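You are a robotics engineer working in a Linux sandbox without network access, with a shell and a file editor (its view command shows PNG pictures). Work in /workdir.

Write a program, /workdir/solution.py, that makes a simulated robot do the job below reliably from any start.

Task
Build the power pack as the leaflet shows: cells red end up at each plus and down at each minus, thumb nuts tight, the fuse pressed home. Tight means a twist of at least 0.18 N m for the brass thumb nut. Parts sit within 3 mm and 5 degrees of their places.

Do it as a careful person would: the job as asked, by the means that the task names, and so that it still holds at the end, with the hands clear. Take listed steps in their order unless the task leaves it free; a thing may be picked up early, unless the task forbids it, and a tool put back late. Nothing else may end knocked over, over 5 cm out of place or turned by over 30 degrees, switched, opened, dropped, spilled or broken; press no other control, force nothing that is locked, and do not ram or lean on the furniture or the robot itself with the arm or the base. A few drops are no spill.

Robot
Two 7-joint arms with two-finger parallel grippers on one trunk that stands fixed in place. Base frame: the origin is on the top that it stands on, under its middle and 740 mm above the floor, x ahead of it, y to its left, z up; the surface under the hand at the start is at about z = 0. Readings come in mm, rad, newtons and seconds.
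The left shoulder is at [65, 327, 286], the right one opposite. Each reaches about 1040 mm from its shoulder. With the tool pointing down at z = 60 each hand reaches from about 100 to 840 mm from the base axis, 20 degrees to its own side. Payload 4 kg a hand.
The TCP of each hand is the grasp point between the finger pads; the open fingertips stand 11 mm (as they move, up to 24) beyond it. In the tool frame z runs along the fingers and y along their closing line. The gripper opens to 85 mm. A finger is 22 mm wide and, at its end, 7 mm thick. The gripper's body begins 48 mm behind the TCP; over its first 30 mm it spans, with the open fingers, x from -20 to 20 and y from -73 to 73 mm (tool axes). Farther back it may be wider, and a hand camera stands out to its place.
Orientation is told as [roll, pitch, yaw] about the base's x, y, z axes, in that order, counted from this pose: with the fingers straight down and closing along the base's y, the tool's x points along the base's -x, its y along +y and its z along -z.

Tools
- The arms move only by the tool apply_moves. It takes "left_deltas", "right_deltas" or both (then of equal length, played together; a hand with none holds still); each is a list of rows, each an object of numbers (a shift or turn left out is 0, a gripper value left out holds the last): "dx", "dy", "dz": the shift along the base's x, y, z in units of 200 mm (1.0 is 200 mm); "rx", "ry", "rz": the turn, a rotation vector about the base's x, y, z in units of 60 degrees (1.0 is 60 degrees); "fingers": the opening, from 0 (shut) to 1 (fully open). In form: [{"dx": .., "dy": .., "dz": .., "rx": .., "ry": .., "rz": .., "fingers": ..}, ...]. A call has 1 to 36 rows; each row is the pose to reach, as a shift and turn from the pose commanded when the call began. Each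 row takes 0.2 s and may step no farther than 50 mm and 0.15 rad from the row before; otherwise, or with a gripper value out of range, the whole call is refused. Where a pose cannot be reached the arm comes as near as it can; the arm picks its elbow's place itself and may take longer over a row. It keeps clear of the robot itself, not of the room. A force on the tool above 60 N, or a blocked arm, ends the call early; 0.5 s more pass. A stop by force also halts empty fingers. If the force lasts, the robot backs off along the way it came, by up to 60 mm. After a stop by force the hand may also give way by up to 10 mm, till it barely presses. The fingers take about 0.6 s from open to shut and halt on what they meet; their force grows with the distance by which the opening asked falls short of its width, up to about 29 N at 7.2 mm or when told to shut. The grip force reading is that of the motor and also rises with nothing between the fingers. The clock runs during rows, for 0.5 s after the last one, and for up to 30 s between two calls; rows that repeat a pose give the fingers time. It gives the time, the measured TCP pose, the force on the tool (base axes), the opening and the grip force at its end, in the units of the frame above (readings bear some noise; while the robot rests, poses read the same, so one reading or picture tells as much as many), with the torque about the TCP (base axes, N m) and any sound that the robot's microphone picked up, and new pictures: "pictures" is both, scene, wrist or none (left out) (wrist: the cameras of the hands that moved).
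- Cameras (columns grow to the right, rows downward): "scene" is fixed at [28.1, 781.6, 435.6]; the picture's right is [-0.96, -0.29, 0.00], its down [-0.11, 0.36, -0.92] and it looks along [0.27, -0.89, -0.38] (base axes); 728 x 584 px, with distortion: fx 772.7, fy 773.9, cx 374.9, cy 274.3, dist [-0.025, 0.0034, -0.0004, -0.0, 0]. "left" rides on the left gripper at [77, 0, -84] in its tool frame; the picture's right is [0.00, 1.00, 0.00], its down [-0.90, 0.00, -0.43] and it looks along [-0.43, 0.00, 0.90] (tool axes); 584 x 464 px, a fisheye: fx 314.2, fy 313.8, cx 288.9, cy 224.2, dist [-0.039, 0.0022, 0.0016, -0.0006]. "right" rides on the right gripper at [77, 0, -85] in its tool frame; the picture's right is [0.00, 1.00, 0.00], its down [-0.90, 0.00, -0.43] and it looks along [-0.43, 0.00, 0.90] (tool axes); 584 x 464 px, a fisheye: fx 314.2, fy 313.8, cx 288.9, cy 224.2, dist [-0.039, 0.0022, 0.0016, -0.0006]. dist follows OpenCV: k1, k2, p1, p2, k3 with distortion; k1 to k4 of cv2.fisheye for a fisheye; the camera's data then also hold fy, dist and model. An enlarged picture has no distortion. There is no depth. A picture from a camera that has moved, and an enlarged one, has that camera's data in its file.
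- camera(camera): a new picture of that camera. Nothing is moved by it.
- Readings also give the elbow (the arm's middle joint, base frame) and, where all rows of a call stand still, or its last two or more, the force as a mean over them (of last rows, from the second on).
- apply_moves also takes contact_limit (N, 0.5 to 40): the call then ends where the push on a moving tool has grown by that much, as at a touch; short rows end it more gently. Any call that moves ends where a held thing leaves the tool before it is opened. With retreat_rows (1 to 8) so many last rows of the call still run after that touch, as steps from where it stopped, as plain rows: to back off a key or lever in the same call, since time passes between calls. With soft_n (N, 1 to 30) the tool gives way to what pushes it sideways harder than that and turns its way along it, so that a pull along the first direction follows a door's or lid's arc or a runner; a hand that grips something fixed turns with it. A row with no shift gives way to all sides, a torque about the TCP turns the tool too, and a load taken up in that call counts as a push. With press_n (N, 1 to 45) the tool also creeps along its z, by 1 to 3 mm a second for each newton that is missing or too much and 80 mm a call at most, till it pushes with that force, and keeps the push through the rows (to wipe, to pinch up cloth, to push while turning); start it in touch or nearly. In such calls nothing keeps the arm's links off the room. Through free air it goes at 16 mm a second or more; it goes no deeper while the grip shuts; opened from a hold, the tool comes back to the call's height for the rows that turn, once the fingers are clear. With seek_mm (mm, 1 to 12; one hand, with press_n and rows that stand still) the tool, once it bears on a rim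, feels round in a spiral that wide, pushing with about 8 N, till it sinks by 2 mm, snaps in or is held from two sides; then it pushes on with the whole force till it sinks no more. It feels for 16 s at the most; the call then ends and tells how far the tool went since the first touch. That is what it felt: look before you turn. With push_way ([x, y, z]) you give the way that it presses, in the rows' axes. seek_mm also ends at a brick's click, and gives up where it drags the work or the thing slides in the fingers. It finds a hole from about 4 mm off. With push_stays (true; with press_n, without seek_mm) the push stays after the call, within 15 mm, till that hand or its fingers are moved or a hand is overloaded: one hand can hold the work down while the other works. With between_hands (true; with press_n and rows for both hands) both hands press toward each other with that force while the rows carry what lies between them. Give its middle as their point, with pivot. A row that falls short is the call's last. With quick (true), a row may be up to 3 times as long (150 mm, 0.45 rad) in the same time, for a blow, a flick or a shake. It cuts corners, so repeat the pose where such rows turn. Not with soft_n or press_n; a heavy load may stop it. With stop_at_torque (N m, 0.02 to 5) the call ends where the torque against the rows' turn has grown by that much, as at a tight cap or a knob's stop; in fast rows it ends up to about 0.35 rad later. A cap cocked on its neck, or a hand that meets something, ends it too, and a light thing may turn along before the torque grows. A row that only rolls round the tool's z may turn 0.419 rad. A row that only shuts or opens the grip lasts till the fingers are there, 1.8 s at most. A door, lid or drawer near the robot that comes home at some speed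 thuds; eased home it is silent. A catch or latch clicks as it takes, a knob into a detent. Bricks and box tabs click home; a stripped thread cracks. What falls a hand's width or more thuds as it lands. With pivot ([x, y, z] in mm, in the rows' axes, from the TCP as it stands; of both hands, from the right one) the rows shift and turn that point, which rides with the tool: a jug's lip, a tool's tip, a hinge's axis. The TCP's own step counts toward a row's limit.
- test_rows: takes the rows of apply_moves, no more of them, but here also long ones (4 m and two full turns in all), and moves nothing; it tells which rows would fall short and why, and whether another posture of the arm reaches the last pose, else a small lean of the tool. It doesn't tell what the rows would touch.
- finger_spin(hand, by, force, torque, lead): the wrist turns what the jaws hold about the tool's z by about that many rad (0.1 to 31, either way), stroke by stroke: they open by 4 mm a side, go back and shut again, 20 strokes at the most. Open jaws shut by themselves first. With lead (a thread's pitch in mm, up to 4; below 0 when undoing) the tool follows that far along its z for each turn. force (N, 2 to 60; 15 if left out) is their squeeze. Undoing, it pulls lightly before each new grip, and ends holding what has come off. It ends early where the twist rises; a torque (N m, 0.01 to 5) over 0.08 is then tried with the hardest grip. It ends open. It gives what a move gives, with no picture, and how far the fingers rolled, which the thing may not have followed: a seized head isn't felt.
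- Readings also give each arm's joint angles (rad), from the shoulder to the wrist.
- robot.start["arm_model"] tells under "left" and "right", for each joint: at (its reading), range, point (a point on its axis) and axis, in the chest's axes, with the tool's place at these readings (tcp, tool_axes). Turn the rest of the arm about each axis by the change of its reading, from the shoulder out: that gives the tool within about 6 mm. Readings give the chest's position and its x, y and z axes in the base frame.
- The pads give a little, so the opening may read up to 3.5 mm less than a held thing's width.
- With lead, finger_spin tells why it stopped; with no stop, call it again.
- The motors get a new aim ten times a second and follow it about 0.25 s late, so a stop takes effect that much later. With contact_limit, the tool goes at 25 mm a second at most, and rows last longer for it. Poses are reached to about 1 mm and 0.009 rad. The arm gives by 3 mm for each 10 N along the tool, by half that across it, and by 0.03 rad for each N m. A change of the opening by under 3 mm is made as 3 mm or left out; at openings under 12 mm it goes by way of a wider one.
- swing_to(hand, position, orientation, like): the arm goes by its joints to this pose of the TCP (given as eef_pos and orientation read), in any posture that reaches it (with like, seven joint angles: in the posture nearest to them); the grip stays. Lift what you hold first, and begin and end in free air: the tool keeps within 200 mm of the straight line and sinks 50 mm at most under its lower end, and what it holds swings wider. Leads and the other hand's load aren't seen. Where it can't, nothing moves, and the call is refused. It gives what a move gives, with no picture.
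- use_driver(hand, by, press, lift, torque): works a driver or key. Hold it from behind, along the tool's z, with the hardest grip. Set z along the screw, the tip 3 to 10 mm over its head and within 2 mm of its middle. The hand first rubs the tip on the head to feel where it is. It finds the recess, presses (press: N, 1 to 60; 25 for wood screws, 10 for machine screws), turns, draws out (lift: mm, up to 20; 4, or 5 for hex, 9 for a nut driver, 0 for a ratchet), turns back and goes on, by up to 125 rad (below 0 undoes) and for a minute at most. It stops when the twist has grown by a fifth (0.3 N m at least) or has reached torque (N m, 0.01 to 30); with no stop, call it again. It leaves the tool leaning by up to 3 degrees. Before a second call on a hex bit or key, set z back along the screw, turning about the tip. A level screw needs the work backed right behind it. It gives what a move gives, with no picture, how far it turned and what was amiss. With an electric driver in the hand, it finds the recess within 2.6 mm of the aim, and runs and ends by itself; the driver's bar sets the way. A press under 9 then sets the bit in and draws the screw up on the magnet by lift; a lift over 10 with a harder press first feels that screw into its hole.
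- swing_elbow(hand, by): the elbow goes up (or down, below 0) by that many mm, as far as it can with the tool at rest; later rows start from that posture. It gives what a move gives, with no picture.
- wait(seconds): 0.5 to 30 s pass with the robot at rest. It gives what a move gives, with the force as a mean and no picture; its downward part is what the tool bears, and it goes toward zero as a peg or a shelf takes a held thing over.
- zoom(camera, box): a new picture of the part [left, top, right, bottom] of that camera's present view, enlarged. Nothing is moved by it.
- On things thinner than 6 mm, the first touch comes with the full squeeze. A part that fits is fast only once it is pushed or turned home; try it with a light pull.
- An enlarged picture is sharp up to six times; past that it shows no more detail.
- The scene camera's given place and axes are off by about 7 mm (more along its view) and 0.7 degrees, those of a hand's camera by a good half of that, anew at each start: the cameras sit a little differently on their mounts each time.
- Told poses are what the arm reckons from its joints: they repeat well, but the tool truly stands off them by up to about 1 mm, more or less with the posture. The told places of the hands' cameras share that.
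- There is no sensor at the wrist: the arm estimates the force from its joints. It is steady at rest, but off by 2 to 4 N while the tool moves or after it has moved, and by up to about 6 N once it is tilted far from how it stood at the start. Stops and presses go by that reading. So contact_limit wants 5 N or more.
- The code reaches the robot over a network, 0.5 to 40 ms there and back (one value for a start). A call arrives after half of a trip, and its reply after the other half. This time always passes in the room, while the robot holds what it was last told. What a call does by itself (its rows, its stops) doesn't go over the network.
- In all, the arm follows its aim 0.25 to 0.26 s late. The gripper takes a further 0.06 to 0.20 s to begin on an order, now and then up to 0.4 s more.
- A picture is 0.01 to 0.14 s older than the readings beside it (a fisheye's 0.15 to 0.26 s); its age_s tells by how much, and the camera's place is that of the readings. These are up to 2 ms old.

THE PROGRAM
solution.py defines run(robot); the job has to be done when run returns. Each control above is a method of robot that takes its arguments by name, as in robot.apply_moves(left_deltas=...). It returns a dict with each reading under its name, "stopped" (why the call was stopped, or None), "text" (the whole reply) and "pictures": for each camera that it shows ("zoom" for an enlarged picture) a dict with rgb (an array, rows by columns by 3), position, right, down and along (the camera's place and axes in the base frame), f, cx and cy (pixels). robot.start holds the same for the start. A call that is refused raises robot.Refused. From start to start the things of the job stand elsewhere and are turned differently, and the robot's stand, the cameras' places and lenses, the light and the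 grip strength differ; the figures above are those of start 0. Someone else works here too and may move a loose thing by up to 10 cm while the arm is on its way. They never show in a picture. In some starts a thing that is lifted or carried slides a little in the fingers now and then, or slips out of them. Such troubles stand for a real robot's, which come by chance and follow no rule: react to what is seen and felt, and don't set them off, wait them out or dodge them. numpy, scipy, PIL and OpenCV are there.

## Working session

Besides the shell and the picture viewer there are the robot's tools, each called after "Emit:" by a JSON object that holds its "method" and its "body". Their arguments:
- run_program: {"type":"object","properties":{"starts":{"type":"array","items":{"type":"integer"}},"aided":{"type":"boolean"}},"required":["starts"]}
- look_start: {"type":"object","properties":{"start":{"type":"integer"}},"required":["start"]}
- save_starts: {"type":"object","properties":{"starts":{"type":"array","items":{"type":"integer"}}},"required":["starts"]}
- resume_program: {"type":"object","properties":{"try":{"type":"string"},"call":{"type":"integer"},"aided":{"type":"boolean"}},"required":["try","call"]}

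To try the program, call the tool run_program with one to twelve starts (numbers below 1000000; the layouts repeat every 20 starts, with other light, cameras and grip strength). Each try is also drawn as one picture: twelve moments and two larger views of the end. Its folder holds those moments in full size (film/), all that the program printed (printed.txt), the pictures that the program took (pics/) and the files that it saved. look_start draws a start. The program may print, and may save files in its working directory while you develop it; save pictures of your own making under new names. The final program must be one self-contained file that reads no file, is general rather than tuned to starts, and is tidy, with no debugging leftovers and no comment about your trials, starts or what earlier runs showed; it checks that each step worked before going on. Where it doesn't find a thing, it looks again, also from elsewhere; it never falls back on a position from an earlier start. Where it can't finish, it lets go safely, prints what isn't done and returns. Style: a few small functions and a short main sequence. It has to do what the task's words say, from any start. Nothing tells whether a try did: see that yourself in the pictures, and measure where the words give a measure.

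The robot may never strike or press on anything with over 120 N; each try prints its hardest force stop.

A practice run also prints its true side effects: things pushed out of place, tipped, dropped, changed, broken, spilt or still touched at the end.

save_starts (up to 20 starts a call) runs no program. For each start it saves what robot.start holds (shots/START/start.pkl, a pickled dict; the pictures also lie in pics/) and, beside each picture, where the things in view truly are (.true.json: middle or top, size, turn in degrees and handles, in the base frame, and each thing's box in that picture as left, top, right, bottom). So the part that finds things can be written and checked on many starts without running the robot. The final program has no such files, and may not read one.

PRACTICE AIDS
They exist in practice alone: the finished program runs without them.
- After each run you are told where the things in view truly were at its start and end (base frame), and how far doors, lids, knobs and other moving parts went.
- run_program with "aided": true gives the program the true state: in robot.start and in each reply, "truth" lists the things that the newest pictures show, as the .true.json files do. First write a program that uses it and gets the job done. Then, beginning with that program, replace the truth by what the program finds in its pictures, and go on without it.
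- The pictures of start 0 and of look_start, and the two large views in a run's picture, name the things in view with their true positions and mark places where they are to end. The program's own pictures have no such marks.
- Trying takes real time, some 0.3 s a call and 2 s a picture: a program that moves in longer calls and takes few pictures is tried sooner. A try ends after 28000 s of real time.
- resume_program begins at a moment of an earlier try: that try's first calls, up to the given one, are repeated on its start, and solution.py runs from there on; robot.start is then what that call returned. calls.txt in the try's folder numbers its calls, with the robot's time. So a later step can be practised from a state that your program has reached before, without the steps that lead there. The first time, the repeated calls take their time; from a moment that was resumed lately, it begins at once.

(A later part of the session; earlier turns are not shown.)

```bash
cd /workdir; wc -l src/*; cat src/a_shapes.py src/b_vision.py
```

```text
  213 src/a_shapes.py
  169 src/b_vision.py
   93 src/c_find.py
  224 src/d_arm.py
  101 src/e_plan.py
  228 src/f_bench.py
  316 src/g_job.py
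 1344 total
"""Builds the power pack: cells, spacers, contact plate, thumb nuts, fuse.

Each part is found with the hand cameras, measured by fitting its outline to an
enlarged picture, measured again in the fingers and then set on its seat.
Lengths are in mm, angles in rad, and a pose is a 4 x 4 matrix.
"""
from collections import namedtuple
from contextlib import suppress
from itertools import product

import cv2
import numpy as np
from numpy.linalg import inv, norm
from scipy import ndimage
from scipy.spatial.transform import Rotation


    """A step went wrong; it can be tried anew after another look."""


# ---------------------------------------------------------------- geometry

X, Y, UP = np.eye(3)


def unit(v):
    return np.asarray(v, float) / np.maximum(norm(v, axis=-1, keepdims=True), 1e-9)


def frame(at=(0, 0, 0), turn=(0, 0, 0)):
    pose = np.eye(4)
    pose[:3, :3], pose[:3, 3] = cv2.Rodrigues(np.asarray(turn, float))[0], at
    return pose


def axes(at, y, z):
    pose = frame(at)
    pose[:3, :3] = np.transpose([np.cross(y, z), y, z])
    return pose


def spin(angle):
    return frame(turn=UP * angle)


def spins(count, span=2 * np.pi):
    return [spin(span * i / count) for i in range(count)]


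def apply(pose, points):
    return np.asarray(points) @ pose[:3, :3].T + pose[:3, 3]


def shifted(pose, by):
    return frame(by) @ pose


def turn_between(a, b):
    return Rotation.from_matrix(b[:3, :3] @ a[:3, :3].T).as_rotvec()


def apart(a, b):
    return norm(a[:3, 3] - b[:3, 3])


def angle_between(u, v):
    return np.arctan2(norm(np.cross(u, v)), u @ v)


def ring(size, z, x=0, y=0, corners=24):
    a = np.arange(corners) * 2 * np.pi / corners
    return np.c_[x + size / 2 * np.cos(a), y + size / 2 * np.sin(a), np.full(corners, z)]


def rod(size, low, high, x=0, y=0, corners=24):
    return np.vstack([ring(size, z, x, y, corners) for z in (low, high)])


def block(length, width, low, high, x=0, y=0):
    return np.array(list(product((x - length / 2, x + length / 2), (y - width / 2, y + width / 2), (low, high))))


def bounds(points):
    return points.min(0), points.max(0)


# ---------------------------------------------------------------- the parts

LIGHT, RED, MAGENTA, YELLOW, WARM = unit([[1, 1, 1], [2, -1, -1], [1, -2, 1], [1, 1, -2], [1, 0, -1]])
DARK, GREEN, STEEL, ANY = -LIGHT, -MAGENTA, unit(LIGHT - 1.5 * MAGENTA), np.zeros(3)

# A convex patch whose outline shows in a picture: its corners, the colour in which it differs
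# from what is around it, and the way that it must face the camera (longer: from more sides).
Patch = namedtuple("Patch", "corners colour facing", defaults=[None])
ABOVE = UP * 4
COLUMNS, ROWS, STUDS = (-37.5, -12.5, 12.5, 37.5), (-18, 18), (-68, 68)
BOARD_TOP, BLOCK_TOP, PLATE_TOP, STUD_TOP, LEAFLET_WIDTH = 8, 27, 76.8, 89.4, 420
STANDING, FLIPPED = np.eye(4), frame(turn=X * np.pi)


class Kind:
    """A sort of part: its looks, its body (also as balls), the attitudes in which it can rest and its symmetry.

    The fingers take it by `hold`, and where it stands they go `depth` below the top of that. A holder may hide
    `sunk` of its foot, and its own `solids` hide what lies behind them.
    """

    def __init__(self, name, patches, body, balls=(), rests=(), symmetry=1, hold=None, depth=0, sunk=-9, solids=()):
        self.name, self.patches, self.body, self.depth, self.sunk = name, patches, body, depth, sunk
        self.balls, self.width, self.turns = np.array(balls, float), np.ptp(body[:, 1]), spins(symmetry)
        self.hold, self.solids = body if hold is None else hold, [bounds(solid) for solid in solids]
        self.rests = [shifted(rest, -UP * apply(rest, body)[:, 2].min()) for rest in rests]


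def lying(count, span=2 * np.pi):
    return [turn @ frame(turn=Y * np.pi / 2) for turn in spins(count, span)]


def stick(radius, low, high, x=0):
    return [(x, 0, z, radius) for z in np.linspace(low + radius, high - radius, int((high - low) / radius))]


def slab(length, width, z, radius, step):
    xs, ys = (np.linspace(radius - s / 2, s / 2 - radius, int(s / step) + 1) for s in (length, width))
    return [(x, y, z, radius) for x in xs for y in ys]


CELL_BODY = np.vstack([rod(18.3, -31.5, 31.5), rod(16.3, -32.5, 32.5)])
CELL = Kind("cell", [
    Patch(CELL_BODY, MAGENTA), Patch(np.vstack([rod(18.15, 24.5, 31.5), ring(16.2, 32.5)]), WARM),
    Patch(ring(7.6, 32.7), STEEL, ABOVE), Patch(ring(13.35, -32.7), STEEL, -ABOVE),
], CELL_BODY, stick(9, -32.5, 32.5), [STANDING, FLIPPED] + lying(24), symmetry=24, depth=18, sunk=17)

TUBE = Kind("spacer tube", [
    Patch(rod(14, -34.3, 34.3), ANY), Patch(ring(6, 33), DARK, UP * 1.5), Patch(ring(6, -33), DARK, -UP * 1.5),
], rod(14, -34.3, 34.3), stick(7, -34.3, 34.3), [STANDING] + lying(12, np.pi), symmetry=24, depth=18)

FUSE_HOLDER, TERMINALS = block(34, 11.5, 0, 10), [block(14, 14, 0, 12, x) for x in (-39, 39)]
PLATE = Kind("contact plate", [
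    Patch(block(160, 56, -4, 0), GREEN),
    Patch(TERMINALS[0], RED), Patch(TERMINALS[1], MAGENTA), Patch(FUSE_HOLDER, MAGENTA),
    *[Patch(ring(7, 0, x), MAGENTA, UP * 1.5) for x in STUDS],
    *[Patch(block(42.2, 12, 0.1, 0.1, x, y), MAGENTA, ABOVE) for x in (-25, 25) for y in (-19, 19)],
], np.vstack([block(160, 56, -4, 0), *TERMINALS]), slab(160, 56, -2, 3, 9) + slab(92, 14, 5, 7, 12), spins(72),
    hold=FUSE_HOLDER, depth=8.5, solids=[FUSE_HOLDER, *TERMINALS])

NUT_DISC, NUT_HUB = np.vstack([rod(26, -5.6, 4.8, corners=14), rod(25.4, -6, 5.2, corners=14)]), ring(14.6, -9.7)
NUT = Kind("thumb nut", [
    Patch(rod(25.9, -5.8, 5, corners=14), YELLOW),
    Patch(ring(25.6, 5.2, corners=14), ANY, ABOVE), Patch(ring(6.2, 5.1, corners=14), DARK, ABOVE),
    Patch(ring(25.6, -6, corners=14), ANY, -ABOVE), Patch(ring(5.7, -8.5, corners=14), DARK, -ABOVE),
    Patch(NUT_HUB, ANY, -ABOVE),
], np.vstack([NUT_DISC, NUT_HUB]), [(*p, 6) for p in ring(15, 0, corners=8)], [STANDING, FLIPPED] + lying(12),
    symmetry=14, hold=NUT_DISC, depth=8)
HUB = Kind("hub", [Patch(NUT_HUB, ANY)], NUT_HUB)

FUSE_BODY = np.vstack([block(8.6, 28.4, -10.2, 10.2), block(7.8, 29.2, -10.2, 10.2), block(7.8, 28.4, -10.6, 10.6)])
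FUSE_BLADES = [block(0.8, 8.3, -19.7, -10.7, 0, y) for y in (-8.2, 8.2)]
FUSE = Kind("fuse", [
    Patch(FUSE_BODY, YELLOW), *[Patch(blade, ANY) for blade in FUSE_BLADES],
], np.vstack([FUSE_BODY, *FUSE_BLADES]), [(0, y, z, 4.5) for y in (-10, -3, 3, 10) for z in (-15, -7, 0, 6)],
    spins(12, np.pi) + lying(24), symmetry=2, depth=14, sunk=10, solids=[FUSE_BODY])

CHASSIS = Kind("chassis", [
    Patch(block(104, 64, 4, BLOCK_TOP), DARK), Patch(block(169.2, 89, 4, 4), ANY),
    *[Patch(block(20.1, 12, BLOCK_TOP, BLOCK_TOP, x), c, ABOVE) for x, c in zip(COLUMNS, (RED, LIGHT) * 2)],
    *[Patch(ring(10, 7.8, x, y, 12), LIGHT, UP * 1.03) for x in COLUMNS for y in ROWS],
    *[Patch(ring(2.9, STUD_TOP, x, 0, 12), LIGHT, UP * 1.3) for x in STUDS],
], block(170, 90, 0, 4), slab(170, 90, 0, 4, 9) + slab(104, 64, 18, 9, 12)
    + stick(3, 0, STUD_TOP, -68) + stick(3, 0, STUD_TOP, 68), spins(72))

STUD_TIPS = Kind("studs", [
    *[Patch(np.vstack([rod(5, PLATE_TOP + 1, STUD_TOP - 1.2, x, 0, 12), ring(2.9, STUD_TOP, x, 0, 12)]), MAGENTA)
      for x in STUDS],
], block(141, 5, PLATE_TOP, STUD_TOP))


class Part(namedtuple("Part", "kind pose")):
    """A thing at a pose."""

    @property
    def at(self):
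        return self.pose[:3, 3]

    @property
    def body(self):
        return apply(self.pose, self.kind.body)

    @property
    def balls(self):
        return np.c_[apply(self.pose, self.kind.balls[:, :3]), self.kind.balls[:, 3]]

    @property
    def low(self):
        return self.body[:, 2].min()

    @property
    def top(self):
        return self.body[:, 2].max()

    @property
    def span(self):
        """Its width between the fingers, if its pose is told in the tool's frame."""
        return np.ptp(apply(self.pose, self.kind.hold)[:, 1])

    @property
    def upright(self):
        return abs(self.pose[2, 2]) > 0.85

    @property
    def floor(self):
        return self.low + self.kind.sunk if self.upright else -9


# ---------------------------------------------------------------- measuring in pictures

class View:
    """A picture from the camera that sits at `mount` on a tool."""

    def __init__(self, picture, tool, mount):
        self.data, self.rgb = picture, picture["rgb"].astype(np.float32)
        self.tool, self.pose = tool, tool @ mount
        self.at = self.pose[:3, 3]
        self.free = np.full(self.rgb.shape[:2], 1e6, np.float32)

    def local(self, points):
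        return (points - self.at) @ self.pose[:3, :3]

    def project(self, points):
        return to_pixels(self.data, self.local(points))

    def sample(self, pixels, image):
        pixels = np.asarray(pixels, np.float32)
        return cv2.remap(image, pixels[..., 0], pixels[..., 1], cv2.INTER_LINEAR, borderMode=cv2.BORDER_REPLICATE)

    def behind(self, bodies, nearer=0):
        """Notes convex bodies that hide what lies behind them."""
        layer = np.full_like(self.free, 1e6)
        for near, body in sorted(((norm(b - self.at, axis=1).min(), b) for b in bodies), key=lambda e: -e[0]):
            if self.local(body)[:, 2].min() > 10:
                cv2.fillConvexPoly(layer, cv2.convexHull(self.project(body).astype(np.int32)), near - nearer)
        self.free = np.minimum(self.free, cv2.erode(layer, np.ones((7, 7))))
        return self

    def shows(self, points, pixels):
        last = np.array(self.free.shape[::-1]) - 1
        index = np.clip(pixels, 0, last).astype(int)
        inside = np.all((pixels > 4) & (pixels < last - 4), axis=-1)
        return inside & (norm(points - self.at, axis=-1) < self.free[index[..., 1], index[..., 0]])


def to_pixels(lens, points):
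    flat, ahead = points[..., :2], points[..., 2:]
    if lens.get("model") == "fisheye":
        a = np.arctan2(norm(flat, axis=-1, keepdims=True), ahead)
        flat = unit(flat) * a * np.polyval([*lens["dist"][::-1], 1], a * a)
    else:
        flat = flat / np.maximum(ahead, 1)
    return flat * [lens["f"], lens.get("fy", lens["f"])] + [lens["cx"], lens["cy"]]


def outline(view, kind, pose, spacing=1.7):
    """Points on the outlines of a part (in its own frame), their outward normals in the picture, and colours."""
    eye, found = apply(inv(pose), view.at), []
    for corners, colour, facing in kind.patches:
        if facing is None or unit(eye - corners.mean(0)) @ facing > 1:
            pixels = view.project(apply(pose, corners))
            start = cv2.convexHull(pixels.astype(np.float32), returnPoints=False).ravel()
            end = np.roll(start, -1)
            counts = np.maximum(norm(corners[start] - corners[end], axis=1) // spacing, 1).astype(int)
            share = np.concatenate([(np.arange(n) + 0.5) / n for n in counts])[:, None]
            start, end = np.repeat(start, counts), np.repeat(end, counts)
            normals = unit(pixels[end] - pixels[start])[:, ::-1] * [1, -1]
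            found.append((corners[start] * (1 - share) + corners[end] * share, normals, np.tile(colour, (len(end), 1))))
    points, normals, colours = (np.vstack(column) for column in zip(*found))
    rays, clear = points + unit(eye - points) * np.arange(1, 40, 2)[:, None, None], np.full(len(points), True)
    for low, high in kind.solids:
        clear &= ~np.all((rays > low + 0.5) & (rays < high - 0.5), axis=2).any(axis=0)
    return points[clear], normals[clear], colours[clear]


def contrast(step, colours):
    """How much of a step in colour goes the expected way; where none is expected, any step counts."""
    return np.where(colours.any(axis=-1), np.sum(step * colours, axis=-1), norm(step, axis=-1) / 2)


def nearest_edges(view, pixels, normals, colours, reach):
    """Finds along each normal, within about `reach` pixels, the edge of that colour, and its strength."""
    steps, rows = np.arange(-int(reach) - 5, int(reach) + 6), np.arange(len(pixels))
    lines, across = pixels[:, None] + normals[:, None] * steps[:, None], (normals[:, ::-1] * [1, -1])[:, None]
    profile = sum(view.sample(lines + across * side, view.rgb) for side in (-1.5, 0, 1.5)) / 3
    fall = contrast(-ndimage.gaussian_filter1d(np.log(profile + 20), 1, axis=1, order=1), colours[:, None])
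    best = np.argmax((fall * np.exp(-0.5 * (steps / reach) ** 2))[:, 3:-3], axis=1) + 3
    strength = fall[rows, best]
    change = norm(ndimage.gaussian_filter1d(profile ** 2.2, 1, axis=1, order=1), axis=2)
    best += np.argmax([change[rows, best + k] for k in range(-2, 3)], axis=0) - 2
    before, peak, after = (change[rows, best + k] for k in (-1, 0, 1))
    offset = steps[best] + np.clip((before - after) / np.minimum(before - 2 * peak + after, -1e-6) / 2, -1, 1)
    return pixels + normals * offset[:, None], strength


class Match:
    """The edges in a view that lie nearest to a part's outline."""

    def __init__(self, view, kind, pose, reach, floor):
        self.view, self.size = view, norm(pose[:3, 3] - view.at) / view.data["f"]
        points, normals, colours = outline(view, kind, pose)
        world = apply(pose, points)
        pixels = view.project(world)
        edges, strength = nearest_edges(view, pixels, normals, colours, max(2, reach / self.size))
        seen = view.shows(world, pixels) & (world[:, 2] > floor)
        self.points, self.edges, self.normals = (a[seen & (strength > 0.02)] for a in (points, edges, normals))
        self.seen = seen.sum()

    def misfit(self, pose, camera):
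        pixels = to_pixels(self.view.data, apply(inv(camera) @ pose, self.points))
        return np.sum((pixels - self.edges) * self.normals, axis=1) * self.size

    def score(self, pose):
        return np.sum(abs(self.misfit(pose, self.view.pose)) < max(0.35, self.size)) / max(self.seen, 30)


def settle(misfit, start, spread, scale):
    """One robust least-squares step for parameters that are expected within `spread` of zero."""
    error, step = misfit(start), np.zeros(len(start))
    slopes = np.transpose([(misfit(start + nudge) - error) / 1e-4 for nudge in np.eye(len(start)) * 1e-4])
    for _ in range(8):
        weighted = slopes.T / (1 + ((error + slopes @ step) / scale) ** 2) ** 2 / max(scale * 2, 0.4) ** 2
        step = -np.linalg.solve(weighted @ slopes + np.diag(spread ** -2.0), weighted @ error + start / spread ** 2)
    return start + step


Find = namedtuple("Find", "part score source")


def fit(view, part, spread, reach=4, floor=-10, basis=np.eye(4)):
    """Moves a part's outline onto the edges in a view.

    `spread` is how far it may be off, as shifts along and turns about the axes of `basis`.
    The score is the share of its visible outline that lies on an edge in the end.
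    """
    def pose_of(c):
        return frame(part.at + basis[:3, :3] @ c[:3], basis[:3, :3] @ c[3:]) @ shifted(part.pose, -part.at)

    change = np.zeros(6)
    for span in [r for r in (10, 8, 6, 4, 4, 3, 2, 2, 1.4, 1, 1, 0.7) if r <= reach]:
        match = Match(view, part.kind, pose_of(change), span, floor)
        change = settle(lambda c: match.misfit(pose_of(c), view.pose), change, np.array(spread, float),
                        max(span, 2 * match.size) / 4)
    return Find(Part(part.kind, pose_of(change)), match.score(pose_of(change)), match)


def search(view, guesses, enough, *arguments, **options):
    """Fits from one guess after another, until a fit is good enough; gives the best."""
    best = None
    for guess in guesses:
        found = fit(view, guess, *arguments, **options)
        best = found if best is None or found.score > best.score else best
        if best.score > enough:
            break
    return best


def around(part, distance, plane=STANDING):
    shifts = ring(2 * distance, 0, corners=6) @ plane[:3, :3].T
    return [part] + [Part(part.kind, shifted(part.pose, by)) for by in shifts]


def solve_mount(fits, told):
    """From fits of the chassis in several views: how the camera truly sits on the tool, and how far they disagree."""
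    def misfit(c):
        chassis, mount, slacks = level @ frame([c[6], c[7], 0], UP * c[8]), frame(c[:3], c[3:6]), c[9:].reshape(-1, 3)
        return np.concatenate([f.source.misfit(shifted(chassis, slack), f.source.view.tool @ told @ mount)
                               for f, slack in zip(fits, slacks)])

    first, change = fits[0].part.pose, np.zeros(9 + 3 * len(fits))
    level = frame([*first[:2, 3], 0], UP * np.arctan2(first[1, 0], first[0, 0]))
    spread = np.array([4, 4, 7, 0.01, 0.01, 0.01, 30, 30, 0.3] + [0.4] * 3 * len(fits))
    for scale in (10, 3, 1, 0.5):
        change = settle(misfit, change, spread, scale)
    return told @ frame(change[:3], change[3:6]), abs(change[9:]).max()
```

```bash
cd /workdir; cat src/c_find.py src/d_arm.py
```

```text
# ---------------------------------------------------------------- finding things in pictures

def grid(xs, ys, z, step):
    return np.array(list(product(np.arange(*xs, step), np.arange(*ys, step), [z])), float)


def blurred(view, sigma):
    box = (int(sigma * 1.22) * 2 + 1,) * 2
    return cv2.blur(cv2.blur(np.log(view.rgb + 20), box), box)


def read_off(image, pixels):
    index = np.clip(pixels + 0.5, 0, np.array(image.shape[1::-1]) - 1).astype(int)
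    return image[index[..., 1], index[..., 0]]


def agreement(view, slopes, kind, rest, places):
    """How well the picture's edges run along the outline of a part that rests at each of some nearby places."""
    part = Part(kind, shifted(rest, places.mean(0)))
    points, normals, colours = outline(view, kind, part.pose, kind.width / 8)
    above = apply(part.pose, points)[:, 2] > part.floor
    world, normals, colours = apply(rest, points[above]) + places[:, None], normals[above], colours[above]
    pixels = view.project(world)
    (right, down), (u, v) = (read_off(slope, pixels) for slope in slopes), normals.T[..., None]
    fall, stray = contrast(-right * u - down * v, colours), contrast(right * v - down * u, colours)
    marks = (fall * abs(fall) - stray ** 2 / 2) / (fall ** 2 + stray ** 2 + 0.01)
    seen = view.shows(world, pixels)
    return np.sum(marks * seen, axis=1) / np.maximum(seen.sum(1), 0.8 * above.sum())


def scan(view, kind, places, rests):
    """Tries a kind of part in each attitude at the places where its colour stands out; gives the best finds first."""
    scale, blur = view.data["f"] / norm(places - view.at, axis=1).min(), max(1.2, kind.width / 24)
    slopes = [slope * blur * scale * 2.5 for slope in np.gradient(blurred(view, blur * scale), axis=(1, 0))]
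    corners, colour, _ = kind.patches[0]
    blobs, finds = contrast(blurred(view, kind.width * scale / 4) - blurred(view, kind.width * scale), colour), []
    for rest in rests:
        heights = apply(rest, corners)[:, 2]
        middles, tops = places + UP * heights.mean(), places + UP * heights.max()
        pixels = view.project(middles)
        vivid = np.maximum(read_off(blobs, pixels), read_off(blobs, view.project(tops))) * view.shows(middles, pixels)
        tiles = np.where(vivid > max(0.04, vivid.max() / 4), places[:, :2] // 50 @ [1, 1000], np.inf)
        for tile in np.unique(tiles[tiles < np.inf]):
            paleness = np.maximum(0, 0.3 - vivid[tiles == tile]) * (colour is YELLOW)
            scores = agreement(view, slopes, kind, rest, places[tiles == tile]) - 0.6 * paleness
            finds.append(Find(Part(kind, shifted(rest, places[tiles == tile][scores.argmax()])), scores.max(), view))
    return sorted(finds, key=lambda find: -find.score)


def alike(a, b):
    return a.kind is b.kind and apart(a.pose, b.pose) < 16 and abs(a.pose[:3, 2] @ b.pose[:3, 2]) > 0.9


def cross_check(finds_by_view):
    """The finds of all views, each scored in part by the best like find in another view."""
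    def support(find):
        return max((f.score for f in finds if f.source is not find.source and alike(find.part, f.part)), default=0)

    finds = [find for finds in finds_by_view for find in sorted(finds, key=lambda f: -f.score)[:120]]
    return [find._replace(score=0.6 * find.score + 0.4 * support(find)) for find in finds]


def gap(a, b):
    """The distance between two sets of balls."""
    return np.min(norm(a[:, None, :3] - b[:, :3], axis=2) - a[:, 3:] - b[:, 3])


def brightness(views, points):
    """The brightness at points on the table in each view; not a number where it doesn't show."""
    pixels = [view.project(points) for view in views]
    return np.array([np.where(view.shows(points, p), read_off(blurred(view, 1), p) @ LIGHT, np.nan)
                     for view, p in zip(views, pixels)])


def find_leaflet(views):
    """The middle of the leaflet's foot: the longest stretch where the table ahead gives way to white."""
    points = grid((380, 700), (-400, 400), 0, 4).reshape(80, -1, 3)
    light = brightness(views, points)
    steps = np.nan_to_num(np.clip(np.fmax.reduce(light[:, 4:] - light[:, :-4]), 0, 0.4) - 0.15)
    along = ndimage.uniform_filter1d(steps, LEAFLET_WIDTH // 4, mode="constant")
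    return points[2:-2].reshape(-1, 3)[along.argmax()]


def plain_spots(views):
    """Places where most of the pictures show nothing but a bare, even top for 40 mm all round."""
    points, votes = grid((160, 481), (-340, 341), 4, 2).reshape(161, -1, 3), 0
    for light in brightness(views, points):
        fine, wide = (ndimage.morphological_gradient(np.nan_to_num(light), size) for size in (5, 41))
        marked = (ndimage.maximum_filter(fine, 37) > 0.17) | (wide > 0.35)
        votes = votes + ~ndimage.maximum_filter(np.isnan(light), 41) * np.where(marked, -1, 1)
    return points[20:-20:10, 20:-20:10][votes[20:-20:10, 20:-20:10] > 0]


# ---------------------------------------------------------------- the arms

UPPER_ARM, FOREARM, HAND = 421, 314, 309.5
DOWN = frame(turn=Y * np.pi)
CARRY, PLAIN_POSTURE = 110, [0, 0.4, 0, 1.5, 0, 1.3, 0]
ROW = ("dx", "dy", "dz", "rx", "ry", "rz")


def fingertip(opening):
    """How far the fingertips stand beyond the TCP."""
    return np.sqrt(57.15 ** 2 - (opening / 2 - 6.2) ** 2) - 33.15


def hand_blocks(opening):
    """The hand as blocks in the tool frame: two fingers first, then their links, body, wrist and camera."""
    tip = fingertip(opening)
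    fingers = [block(22, 7.5, tip - 38, tip, 0, side * (opening / 2 + 3.75)) for side in (-1, 1)]
    links = [block(28, 26, -48, tip - 22, 0, side * (opening / 2 + 13)) for side in (-1, 1)]
    return fingers + links + [block(40, 142, -100, -42), block(92, 92, -360, -85), block(76, 48, -122, -72, 72)]


class Arm:
    def __init__(self, robot, name, readings):
        self.robot, self.name, self.readings = robot, name, readings
        self.side = 1 if name == "left" else -1
        self.shoulder = np.array([60.0, 330 * self.side, 286])
        self.lens = lens = self.call("camera", camera=name)["pictures"][name]
        self.mount = self.told_mount = inv(self.pose) @ axes(lens["position"], unit(lens["down"]), unit(lens["along"]))
        self.aim, self.held, self.parked = self.pose, None, False

    @property
    def pose(self):
        pose = frame(self.read("eef_pos"))
        pose[:3, :3] = Rotation.from_euler("xyz", self.read("orientation")).as_matrix()
        return pose @ DOWN

    def read(self, what):
        return np.array(self.readings[f"{self.name}_{what}"], float)

    def call(self, control, **arguments):
        try:
            reply = getattr(self.robot, control)(**arguments)
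        except self.robot.Refused as refusal:
            raise Again(f"the robot refused: {refusal}")
        self.readings.update(reply)
        return reply

    def wrist_axes(self, wrist, way):
        """With the elbow straight up: the wrist's bend, its axis, and how far that is rolled from level."""
        out = wrist - self.shoulder
        level, reach = unit(np.cross(UP, out)), norm(out)
        dip = np.arccos(np.clip((FOREARM ** 2 + reach ** 2 - UPPER_ARM ** 2) / (2 * FOREARM * reach), -1, 1))
        forearm = apply(frame(turn=level * dip), unit(out))
        axis = unit(np.cross(forearm, way))
        return angle_between(forearm, way), axis, angle_between(axis, level)

    def posture(self, pose):
        """The shoulder-to-wrist distance and the wrist's roll, bend and twist at a pose."""
        way = pose[:3, 2]
        wrist = pose[:3, 3] - HAND * way
        bend, axis, roll = self.wrist_axes(wrist, way)
        twist = np.arctan2(pose[:3, 0] @ axis, pose[:3, 0] @ np.cross(way, axis))
        return norm(wrist - self.shoulder), roll, bend, twist

    def strain(self, pose):
        """Zero for an easy pose, more near the joints' ends, infinite beyond them."""
        reach, roll, bend, twist = self.posture(pose)
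        room = min((reach - 252) / 30, (722 - reach) / 30, (2.3 - roll) / 0.8,
                   (bend - 0.3) / 0.3, (1.95 - bend) / 0.2, (2.9 - abs(twist)) / 0.5)
        return np.inf if room < 0 else max(0, 1 - room) * 2

    def flight(self, start, goal):
        """Poses from start to goal that keep the wrist off the shoulder and twist it the way that it can go."""
        first, last = self.posture(start)[3], self.posture(goal)[3]
        here = norm(start[:2, 3] - self.pose[:2, 3]) < 1
        if here and abs(first + self.side * self.read("joint angles")[6]) > 4:
            first -= np.sign(first) * 2 * np.pi
        ends = np.array([apply(pose, -UP * HAND) - self.shoulder for pose in (start, goal)])
        nearest, narrowest, poses = min(280, *norm(ends, axis=1)), min(260, *norm(ends[:, :2], axis=1)), []
        for t in np.linspace(0, 1, 160):
            way = unit(start[:3, 2] * (1 - t) + goal[:3, 2] * t)
            wrist = start[:3, 3] * (1 - t) + goal[:3, 3] * t - HAND * way
            out = wrist - self.shoulder
            radius = np.sqrt(max(narrowest ** 2, nearest ** 2 - out[2] ** 2))
            wrist[:2] += unit(out[:2]) * max(0, radius - norm(out[:2]))
            axis = self.wrist_axes(wrist, way)[1]
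            poses.append(axes(wrist + HAND * way, -axis, way) @ spin(-(first * (1 - t) + last * t)))
        return poses

    def route(self, start, goal, height):
        """Up to the height, across, and down to the goal."""
        over_start, over_goal = (shifted(p, UP * max(0, height - p[2, 3])) for p in (start, goal))
        return thin_out(line(start, over_start) + self.flight(over_start, over_goal) + line(over_goal, goal), start)

    def rows(self, poses, **extra):
        changes = [np.r_[(p[:3, 3] - self.aim[:3, 3]) / 200, turn_between(self.aim, p) / (np.pi / 3)] for p in poses]
        return {f"{self.name}_deltas": [dict(zip(ROW, change.tolist()), **extra) for change in changes]}

    def play(self, poses, opening=None, **options):
        """One call's rows. They count from the pose last commanded, which is known better than it can be read."""
        fingers = {} if opening is None else {"fingers": float(np.clip(opening / 85, 0, 1))}
        stopped = self.call("apply_moves", **self.rows(poses, **fingers), **options)["stopped"]
        fell_short = not near(self.pose, poses[-1], 8) and norm(self.read("force")) < 12
        self.aim = self.pose if stopped or fell_short else poses[-1]
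        return stopped

    def follow(self, poses, **options):
        """Goes through the poses as far as it can; tells why it was stopped, if it was."""
        for i in range(0, len(poses), 36):
            part = poses[i:i + 36]
            stopped = self.play(part, **options)
            if stopped or self.aim is not part[-1]:
                return stopped
        return None

    def move(self, goal, step=40, **options):
        return self.follow(line(self.aim, goal, step, 0.13), **options)

    def reach(self, goal, step=40, **options):
        """A straight move through free air."""
        self.expect(goal, self.move(goal, step, **options))
        self.aim = between(self.aim, self.pose, 0.2 if near(self.pose, goal, 1.2) else 1)
        if not near(self.aim, goal, 1):
            self.expect(goal, self.move(goal))

    def expect(self, goal, stopped):
        if stopped or not near(self.pose, goal, 5):
            raise Again(f"the {self.name} hand did not get there: {stopped or 'out of reach'}")

    def feel(self, goal, force):
        """Goes toward a goal until it meets something twice; gives the distance that is left along the way."""
        way = unit(goal[:3, 3] - self.aim[:3, 3])
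        for _ in range(2):
            stopped = self.move(goal, 8, contact_limit=force)
            left = (goal[:3, 3] - self.pose[:3, 3]) @ way
            if not stopped or left < 3.5:
                break
        return left

    def height(self, pose):
        """The TCP height at which the hand and its load clear everything on the table."""
        points = np.vstack(hand_blocks(20) + ([self.held.body] if self.held else []))
        return CARRY - (points @ pose[2, :3]).min()

    def fly(self, goal):
        start = self.aim
        return self.follow(self.route(start, goal, max(self.height(start), self.height(goal))) + [goal])

    def travel(self, goal):
        """Goes over everything to a goal; where a joint comes to its end, once more from the plain posture."""
        stopped = self.fly(goal)
        if not stopped and not near(self.pose, goal, 5):
            self.unwind()
            stopped = self.fly(goal)
        self.expect(goal, stopped)

    def unwind(self):
        """Swings the arm, high above the table, into its plain posture."""
        self.move(shifted(self.aim, UP * max(0, 300 - self.aim[2, 3])))
        goal = self.pointing_down(np.array([340, 200 * self.side, 330]), 0)
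        angles = Rotation.from_matrix((goal @ DOWN)[:3, :3]).as_euler("xyz")
        self.call("swing_to", hand=self.name, position=goal[:3, 3].tolist(), orientation=angles.tolist(),
                  like=PLAIN_POSTURE)
        self.aim = self.pose

    def rise(self):
        """Straight up to where the hand and its load clear everything; the first part slowly."""
        heights = np.r_[8, 16, np.arange(30, self.height(self.aim) - self.aim[2, 3] + 15, 15)]
        self.follow([shifted(self.aim, UP * height) for height in heights])

    def pointing_down(self, at, twist):
        """The upright tool pose at a point with the camera away from the shoulder, then twisted."""
        return axes(at, unit(np.cross(at - self.shoulder, UP)), -UP) @ spin(twist * self.side)

    def can_follow(self, poses):
        poses = poses[::-1][::-(-len(poses) // 36)][::-1]
        return "short" not in self.call("test_rows", **self.rows(poses))["text"]

    def grip(self, opening):
        self.play([self.aim], opening)

    def holds(self, part):
        return -4 < self.read("grip_width") - part.span < 2.5

    def view(self, control="camera", **box):
        """The view from this hand once it is at rest, in which the hand hides all that it covers or borders on."""
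        self.call("wait", seconds=0.5)
        picture, = self.call(control, camera=self.name, **box)["pictures"].values()
        hand = apply(self.pose, hand_blocks(self.read("grip_width") - 1)[:5])
        return View(picture, self.pose, self.mount).behind(hand, 60)

    def zoom(self, points, margin=8):
        """An enlarged picture of the points and of `margin` mm round them."""
        local = apply(inv(self.pose @ self.mount), points)
        low, high = bounds(to_pixels(self.lens, local))
        half = max(44, (high - low).max() / 2 + margin * self.lens["f"] / norm(local, axis=1).mean())
        size = np.array(self.lens["rgb"].shape[1::-1]) - 1
        middle = np.clip((low + high) / 2, 20, size - 20)
        box = np.r_[np.maximum(middle - half, 0), np.minimum(middle + half, size)]
        return self.view("zoom", box=box.tolist())


def near(a, b, within):
    return apart(a, b) < within and norm(turn_between(a, b)) < within / 110


def between(a, b, share):
    return frame(a[:3, 3] * (1 - share) + b[:3, 3] * share, turn_between(a, b) * share) @ shifted(a, -a[:3, 3])


def line(start, goal, step=2, turn_step=0.01):
    count = int(max(apart(start, goal) / step, norm(turn_between(start, goal)) / turn_step)) + 1
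    return [between(start, goal, (i + 1) / count) for i in range(count)]


def thin_out(poses, start, step=42, turn=0.13):
    """Keeps as few of the closely spaced poses as give steps within the limits."""
    kept = [start]
    for before, pose in zip([start] + poses, poses):
        if apart(kept[-1], pose) > step or np.sum(kept[-1][:3, :3] * pose[:3, :3]) < 1 + 2 * np.cos(turn):
            kept.append(before)
    return kept[1:] + [poses[-1]]
```

```bash
cd /workdir; cat src/e_plan.py src/f_bench.py
```

```text
# ---------------------------------------------------------------- choosing a grasp

LEANS = np.radians([0, 10, -10, 20, -20, 30, -30, 42, -42, 50, -50])
PLAY = 12
ROBOT_BODY = np.array([(60, y, z, 52) for y in (-330, 330) for z in range(0, 340, 30)]
                      + [(x, 0, z, 42) for x in (0, 30) for z in (30, 70, 100)]
                      + [(0, 0, z, 25) for z in range(130, 500, 30)], float)
Room = namedtuple("Room", "balls leaflet")
Plan = namedtuple("Plan", "cost arm part grasp end")


def finger_pose(part, across, down, lean):
    """The tool pose that has the pads' bite on the part's middle, or on the half that will be its upper one."""
    square, tool = axes(part.at, across, down), frame(turn=Y * lean)
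    low, high = bounds(apply(inv(square) @ part.pose, part.kind.hold))
    tip = fingertip(high[1] - low[1])
    pad = apply(tool, np.mgrid[-11:12:2, 0:1, tip - 36:tip + 1:2].reshape(3, -1).T)
    deepest = low[2] + part.kind.depth if part.upright else min(8, high[2] - 1.2)
    middle = 0 if part.upright else np.sin(lean) * low[0] * 0.4
    sink = deepest - pad[:, 2].max()
    bite = pad[pad[:, 2] + sink > low[2]].mean(0)
    return square @ shifted(tool, (middle - bite[0], (low[1] + high[1]) / 2, sink))


def grasps(part):
    """Every way to take a part across its y axis, or by its ends if it lies: the part so turned, and the tool pose."""
    options = [Part(part.kind, part.pose @ turn) for turn in part.kind.turns[:(len(part.kind.turns) + 1) // 2]]
    levelest = min(abs(option.pose[2, 1]) for option in options)
    for turned in options:
        x, y, z = turned.pose[:3, :3].T
        down = min((z, -z) if part.upright else (x, -x), key=lambda v: v[2])
        if abs(y[2]) < levelest + 0.06:
            for across, lean in product((y, -y) if part.upright else (y, -y, z, -z), LEANS):
                yield turned, finger_pose(turned, across, down, lean)


def lean_of(tool):
    return angle_between(tool[:3, 2], -UP)


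def backed_off(tool, by):
    return tool @ frame((0, 0, -by))


def hover_over(grasp):
    return backed_off(grasp, max(45, (CARRY + 24 - grasp[2, 3]) * np.cos(lean_of(grasp))))


def clearance(tool, opening, room):
    """The least gap between the hand and the things round it, the table and the leaflet, which leans back."""
    blocks = np.array(hand_blocks(opening))
    low, high = blocks.min(1), blocks.max(1)
    centres = apply(inv(tool), room.balls[:, :3])[:, None]
    gaps = norm(np.maximum(np.maximum(low - centres, centres - high), 0), axis=2) - room.balls[:, 3:]
    ahead, aside, up = np.moveaxis(apply(tool, blocks) - room.leaflet, -1, 0)
    before_leaflet = np.maximum(0.7 * up - ahead - 12, np.maximum(abs(aside) - LEAFLET_WIDTH / 2 - 40, up - 290))
    return min(gaps.min(), up[2:].min() - 10, before_leaflet.min())


def awkwardness(arm, poses, opening, room):
    """The cost of these poses by the hand's lean, joints and clearance; infinite where it cannot be there."""
    if poses[0][2, 2] > -0.6 or abs(poses[0][2, 1]) > 0.5:
        return np.inf
    total = (lean_of(poses[0]) / 0.35) ** 2 + sum(arm.strain(pose) for pose in poses) / 2
    for pose in poses:
        room_left = clearance(pose, opening, room) if total < np.inf else 0
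        total += np.inf if room_left < 0 else max(0, 8 - room_left) ** 2 / 12
    return total


def placings(arm, held, goals, room):
    """The cost and the tool pose for each goal at which the hand can set down what it holds, the best first."""
    opening, release, options = held.span + PLAY, inv(held.pose), []
    for extra, goal in goals:
        tool = goal @ release
        options.append((extra + awkwardness(arm, [tool, shifted(tool, UP * 60)], opening, room), tool))
    return sorted((option for option in options if option[0] < np.inf), key=lambda option: option[0])


def detour(arm, tool):
    """The cost of getting to a pose from where the hand is."""
    return 0.7 * arm.parked + min(1, norm(turn_between(arm.aim, tool))) / 2


def make_plans(arms, part, goals, room):
    """The ways to take a part and bring it to one of the goals (a cost and a pose each), the best first."""
    plans, ends = [], {}
    for arm, (turned, grasp) in product(arms, list(grasps(part))):
        held = Part(part.kind, inv(grasp) @ turned.pose)
        way = [grasp, backed_off(grasp, 25), hover_over(grasp), shifted(grasp, UP * (CARRY - part.low))]
        picking = awkwardness(arm, way, held.span + PLAY, room) + detour(arm, grasp) + 2 * abs(held.pose[1, 2])
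        if picking < np.inf:
            key, twist = (arm.name, *np.round(held.pose[:3, :3] * 20).ravel()), arm.posture(grasp)[3]
            if key not in ends:
                ends[key] = [(cost, end, arm.posture(end)[3]) for cost, end in placings(arm, held, goals, room)]
            mine = [Plan(picking + cost + abs(twist - last) / 8, arm, turned, grasp, end)
                    for cost, end, last in ends[key]]
            plans += sorted(mine, key=lambda plan: plan.cost)[:7:3]
    return sorted(plans, key=lambda plan: plan.cost)


# ---------------------------------------------------------------- knowing where things are

NEEDED = {PLATE: 1, CELL: 8, FUSE: 1, NUT: 2, TUBE: 2}
SUPPORTS = np.array([0, BOARD_TOP, 20])
RESTING = (6, 6, 0.01, 0.001, 0.001, 0.2)
LEVEL = (6, 6, 5, 0.002, 0.002, 0.2)
TILTED = (6, 6, 6, 0.15, 0.15, 0.2)
GRIPPED = (2, 1, 0.4, 0.01, 0.01, 0.01)
SLID = (3, 1, 3, 0.01, 0.01, 0.01)


class Bench:
    """What is known of the things on the table, and the two arms that look at them."""

    def __init__(self, robot):
        readings = dict(robot.start)
        self.arms = [Arm(robot, name, readings) for name in ("left", "right")]
        self.chassis, self.leaflet, self.spots = None, X * 450, []
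        self.loose, self.fitted, self.misses, self.bumps = [], [], [], []
        self.surveys, self.attempt = 0, 0

    @property
    def busy_arm(self):
        return min(self.arms, key=lambda arm: (not arm.held, arm.parked))

    def pack(self):
        return [self.chassis] + [Part(kind, self.chassis.pose @ seat) for kind, seat in self.fitted]

    def others(self, part=None):
        return [p for p in self.loose + self.pack()
                if not (part and p.kind is part.kind and apart(p.pose, part.pose) < 10)]

    def forget(self, part):
        self.loose = [p for p in self.loose if apart(p.pose, part.pose) > 1]

    def room(self, part=None):
        return Room(np.vstack([ROBOT_BODY, *self.bumps] + [p.balls for p in self.others(part)]), self.leaflet)

    def park(self, arm):
        if not arm.parked:
            arm.travel(frame((165, 600 * arm.side, 330), UP * -1.9 * arm.side) @ DOWN)
            arm.parked = True

    def call_on(self, arm):
        for other in self.arms:
            if other is not arm:
                self.park(other)
        arm.parked = False
        if abs(arm.read("joint angles")[0]) > 2:
            arm.unwind()

    def overlook(self, arm, x, y, twist):
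        self.call_on(arm)
        arm.travel(arm.pointing_down(np.array([x, y, 270]), twist))
        return arm.view()

    def look(self, arm, part, points=None, margin=8):
        """An enlarged view of a part, with all that is known to stand before it."""
        hiders = [p.body for p in self.others(part) if p.kind not in (CHASSIS, PLATE)] if self.chassis else []
        hiders += [apply(arm.pose, arm.held.body)] if arm.held else []
        return arm.zoom(part.body if points is None else apply(part.pose, points), margin).behind(hiders)

    def is_over_pack(self, points):
        return np.all(abs(apply(inv(self.chassis.pose), points)[..., :2]) < (85, 45), axis=-1)

    def table(self, view, kind, height):
        """The places near a view's camera where a kind of part may be."""
        places = grid((70, 620), (-560, 480), height, max(2.5, kind.width / 14))
        ahead, aside, _ = (places - self.leaflet).T
        in_front = (ahead < 0) | (abs(aside) > LEAFLET_WIDTH / 2)
        return places[in_front & (norm((places - view.at)[:, :2], axis=1) < 330)]

    def sightings(self, view, kind):
        """Finds of a kind on the table and, once something has gone amiss, of fallen ones on each level of the pack."""
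        view.behind([part.body for part in self.pack() if part.kind is kind])
        places = self.table(view, kind, 20 if kind is PLATE and self.surveys == 1 else BOARD_TOP)
        on_pack, fallen = self.is_over_pack(places), [rest for rest in kind.rests if Part(kind, rest).top < 40]
        finds = scan(view, kind, places if self.surveys > 1 else places[~on_pack], kind.rests)
        for level in (BLOCK_TOP, PLATE_TOP) if self.surveys > 1 and on_pack.any() else ():
            finds += scan(view, kind, places[on_pack] + UP * (level - BOARD_TOP), fallen)
        return [find for find in finds if find.score > 0.1]

    def landmark(self):
        """The part by which the pack is seen best, and its seat."""
        return next(((kind, seat) for kind, seat in self.fitted if kind is PLATE), (CHASSIS, STANDING))

    def measure_pack(self, arm, guess=None):
        kind, seat = self.landmark()
        part = guess or Part(kind, self.chassis.pose @ seat)
        view = self.look(arm, part, None if kind is PLATE else block(140, 64, 4, 50))
        found = search(view, around(part, 9), 0.75, (8, 8, 6, 0.01, 0.01, 0.15), 8)
        if found.score < 0.5:
            raise Again("the pack is not where it was")
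        self.chassis = Part(CHASSIS, found.part.pose @ inv(seat))
        return found

    def guesses_of_pack(self, view):
        kind, seat = self.landmark()
        rests = kind.rests
        if self.chassis:
            yield None
        if self.fitted:
            rests = [rest for rest in rests if rest[:3, 0] @ self.chassis.pose[:3, 0] > -0.1]
        for find in scan(view, kind, self.table(view, kind, Part(kind, seat).low), rests)[:4]:
            yield find.part

    def find_pack(self, arm):
        """Looks for the pack from above, from one place after another."""
        for x, y, twist in ((290, 0, 0.6), (230, -40, -0.8), (360, 60, -1.2), (300, -120, 1.4), (300, 120, 1.4)):
            for guess in self.guesses_of_pack(self.overlook(arm, x, y, twist)):
                with suppress(Again):
                    return self.measure_pack(arm, guess)
        raise Again("the chassis is not to be seen")

    def calibrate(self, arm):
        """Finds how the hand's camera sits, from views of the chassis all round."""
        self.find_pack(arm)
        fits, (x, y, _) = [], self.chassis.at
        for twist, offset, height in ((2, 55, 190), (0.7, -55, 150), (-0.7, 55, 150), (-2, -55, 190)):
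            with suppress(Again):
                arm.travel(arm.pointing_down(np.array([max(x, 215), y, height]), twist) @ frame((-15, offset, 0)))
                fits.append(self.measure_pack(arm))
                arm.mount, misfit = solve_mount(fits, arm.told_mount)
        if len(fits) < 3 or misfit > 2:
            raise Again("the views of the chassis do not agree")

    def survey(self):
        """Looks the whole table over, from other angles each time."""
        turn, shift = 0.5 * np.sin(2.4 * self.surveys), 50 * np.sin(1.7 * self.surveys)
        self.surveys += 1
        self.take_stock([self.overlook(arm, 300 + shift, y * arm.side, twist + turn)
                         for arm in sorted(self.arms, key=lambda arm: arm.parked)
                         for y, twist in ((20, -0.6), (250, -1.2), (250, 1.5))])

    def take_stock(self, views):
        """Lists the parts that are still to be fitted."""
        self.leaflet, self.spots, self.loose = find_leaflet(views), plain_spots(views), []
        for kind, needed in NEEDED.items():
            missing = needed - sum(fitted is kind for fitted, _ in self.fitted)
            finds = cross_check([self.sightings(view, kind) for view in views]) if missing else []
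            for part, score, view in sorted(finds, key=self.doubt):
                if missing and score > 0.2 and self.is_vacant(part) and view.shows(part.at, view.project(part.at)):
                    self.loose.append(part)
                    views = [view.behind([] if kind is PLATE else [part.body]) for view in views]
                    missing -= 1

    def doubt(self, find):
        unlikely = int(find.part.upright == (find.part.kind is FUSE)) + int(self.is_over_pack(find.part.at))
        return 0.1 * unlikely + 0.2 * sum(alike(find.part, miss) for miss in self.misses) - find.score

    def is_vacant(self, part):
        return all(gap(part.balls, other.balls) > -4 for other in self.others() if other.kind is not CHASSIS)

    def measure(self, arm, part):
        """Looks at a loose part from close by and corrects what is known of it."""
        view = self.look(arm, part, margin=30)
        self.forget(part)
        found = self.identify(view, part)
        if found.score < 0.55:
            self.misses.append(part)
            raise Again(f"the {part.kind.name} is not where it was")
        self.loose.insert(0, found.part)
        return found.part

    def identify(self, view, part):
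        """The best fit round a part's last known place, whichever way up it now is."""
        finds = scan(view, part.kind, grid((-28, 29), (-28, 29), 0, 2) + [*part.at[:2], part.low], part.kind.rests)
        best_of_each = {round(find.part.pose[2, 2]): find.part for find in finds[::-1] if self.is_vacant(find.part)}
        return max((refine(view, guess) for guess in [part, *best_of_each.values()]), key=merit)

    def measure_held(self, arm):
        view = arm.zoom(apply(arm.pose, arm.held.body), 10)
        found = fit_held(view if arm.held.kind is PLATE else View(view.data, arm.pose, arm.mount), arm.held)
        if found.score < 0.4 or not arm.holds(arm.held):
            raise Again(f"the {arm.held.kind.name} is not in the fingers as it was")
        arm.held = Part(arm.held.kind, inv(arm.pose) @ found.part.pose)

    def check_seated(self, arm, kind, seat):
        self.measure_pack(arm)
        part = Part(kind, self.chassis.pose @ seat)
        found = fit(self.look(arm, part), part, (3, 3, 0.01, 0.03, 0.03, 0.2), 3, max(BLOCK_TOP, part.floor))
        if found.score < 0.45 or apart(found.part.pose, part.pose) * np.cos(lean_of(arm.pose)) > 2.6:
            raise Again(f"the {kind.name} is not in its seat")

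    def adopt(self, kind, seat):
        """Counts a part as fitted if it was seen on its seat: it may be fast there and must not be lifted."""
        for part in self.loose:
            if part.kind is kind and part.upright and apart(part.pose, self.chassis.pose @ seat) < 12:
                self.forget(part)
                self.fitted.append((kind, seat))
                return True
        return False


def merit(found):
    """A fit's score. An upturned nut looks like an upright one but for its hub, so the hub decides."""
    if found.part.kind is NUT and found.part.pose[2, 2] < -0.85:
        return found.score + fit(found.source.view, Part(HUB, found.part.pose), RESTING, 1.4).score - 0.3
    return found.score


def fit_held(view, held):
    """How a part sits in the fingers: much as it sat, unless it has clearly slid, or swung about the pads."""
    def swung(angle):
        return Part(held.kind, view.tool @ frame(UP * 12, Y * angle) @ frame(UP * -12) @ held.pose)

    tool, ray = view.tool, swung(0).at - view.at
    found = fit(view, swung(0), GRIPPED, 1.4, basis=axes(ray, unit(np.cross(ray, tool[:3, 0])), unit(ray)))
    slid = around(swung(0), 4, tool @ frame(turn=X * np.pi / 2))
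    turned = [swung(angle * way) for angle in (0.1, 0.2, 0.3, 0.4, 0.5, 0.6) for way in (1, -1)]
    for guesses, good in ((slid, 0.75), (turned, 0.55)):
        if found.score < good:
            moved = search(view, guesses, 0.9, SLID, 3, basis=tool)
            found = moved if moved.score > max(0.55, found.score + 0.12) else found
    return found


def refine(view, guess):
    """A part's exact pose. It is taken to rest level on the table or a board unless it clearly doesn't."""
    turned = [Part(guess.kind, frame(guess.at, UP * angle) @ shifted(guess.pose, -guess.at)) for angle in (0.15, -0.15)]
    level = search(view, [guess] + turned + around(guess, 3)[1:], 0.85, LEVEL, 4, guess.floor)
    drop, ray = min(SUPPORTS - level.part.low, key=abs), level.part.at - view.at
    resting = fit(view, Part(guess.kind, shifted(level.part.pose, ray / ray[2] * drop)), RESTING, 2, guess.floor)
    tilted = search(view, [level.part, guess], 0.8, TILTED, 6, guess.floor)
    choices = [(resting, 0.2 * (abs(drop) < 3)), (level, 0.1), (tilted, 0)]
    return max(choices, key=lambda choice: choice[0].score + choice[1])[0]
```

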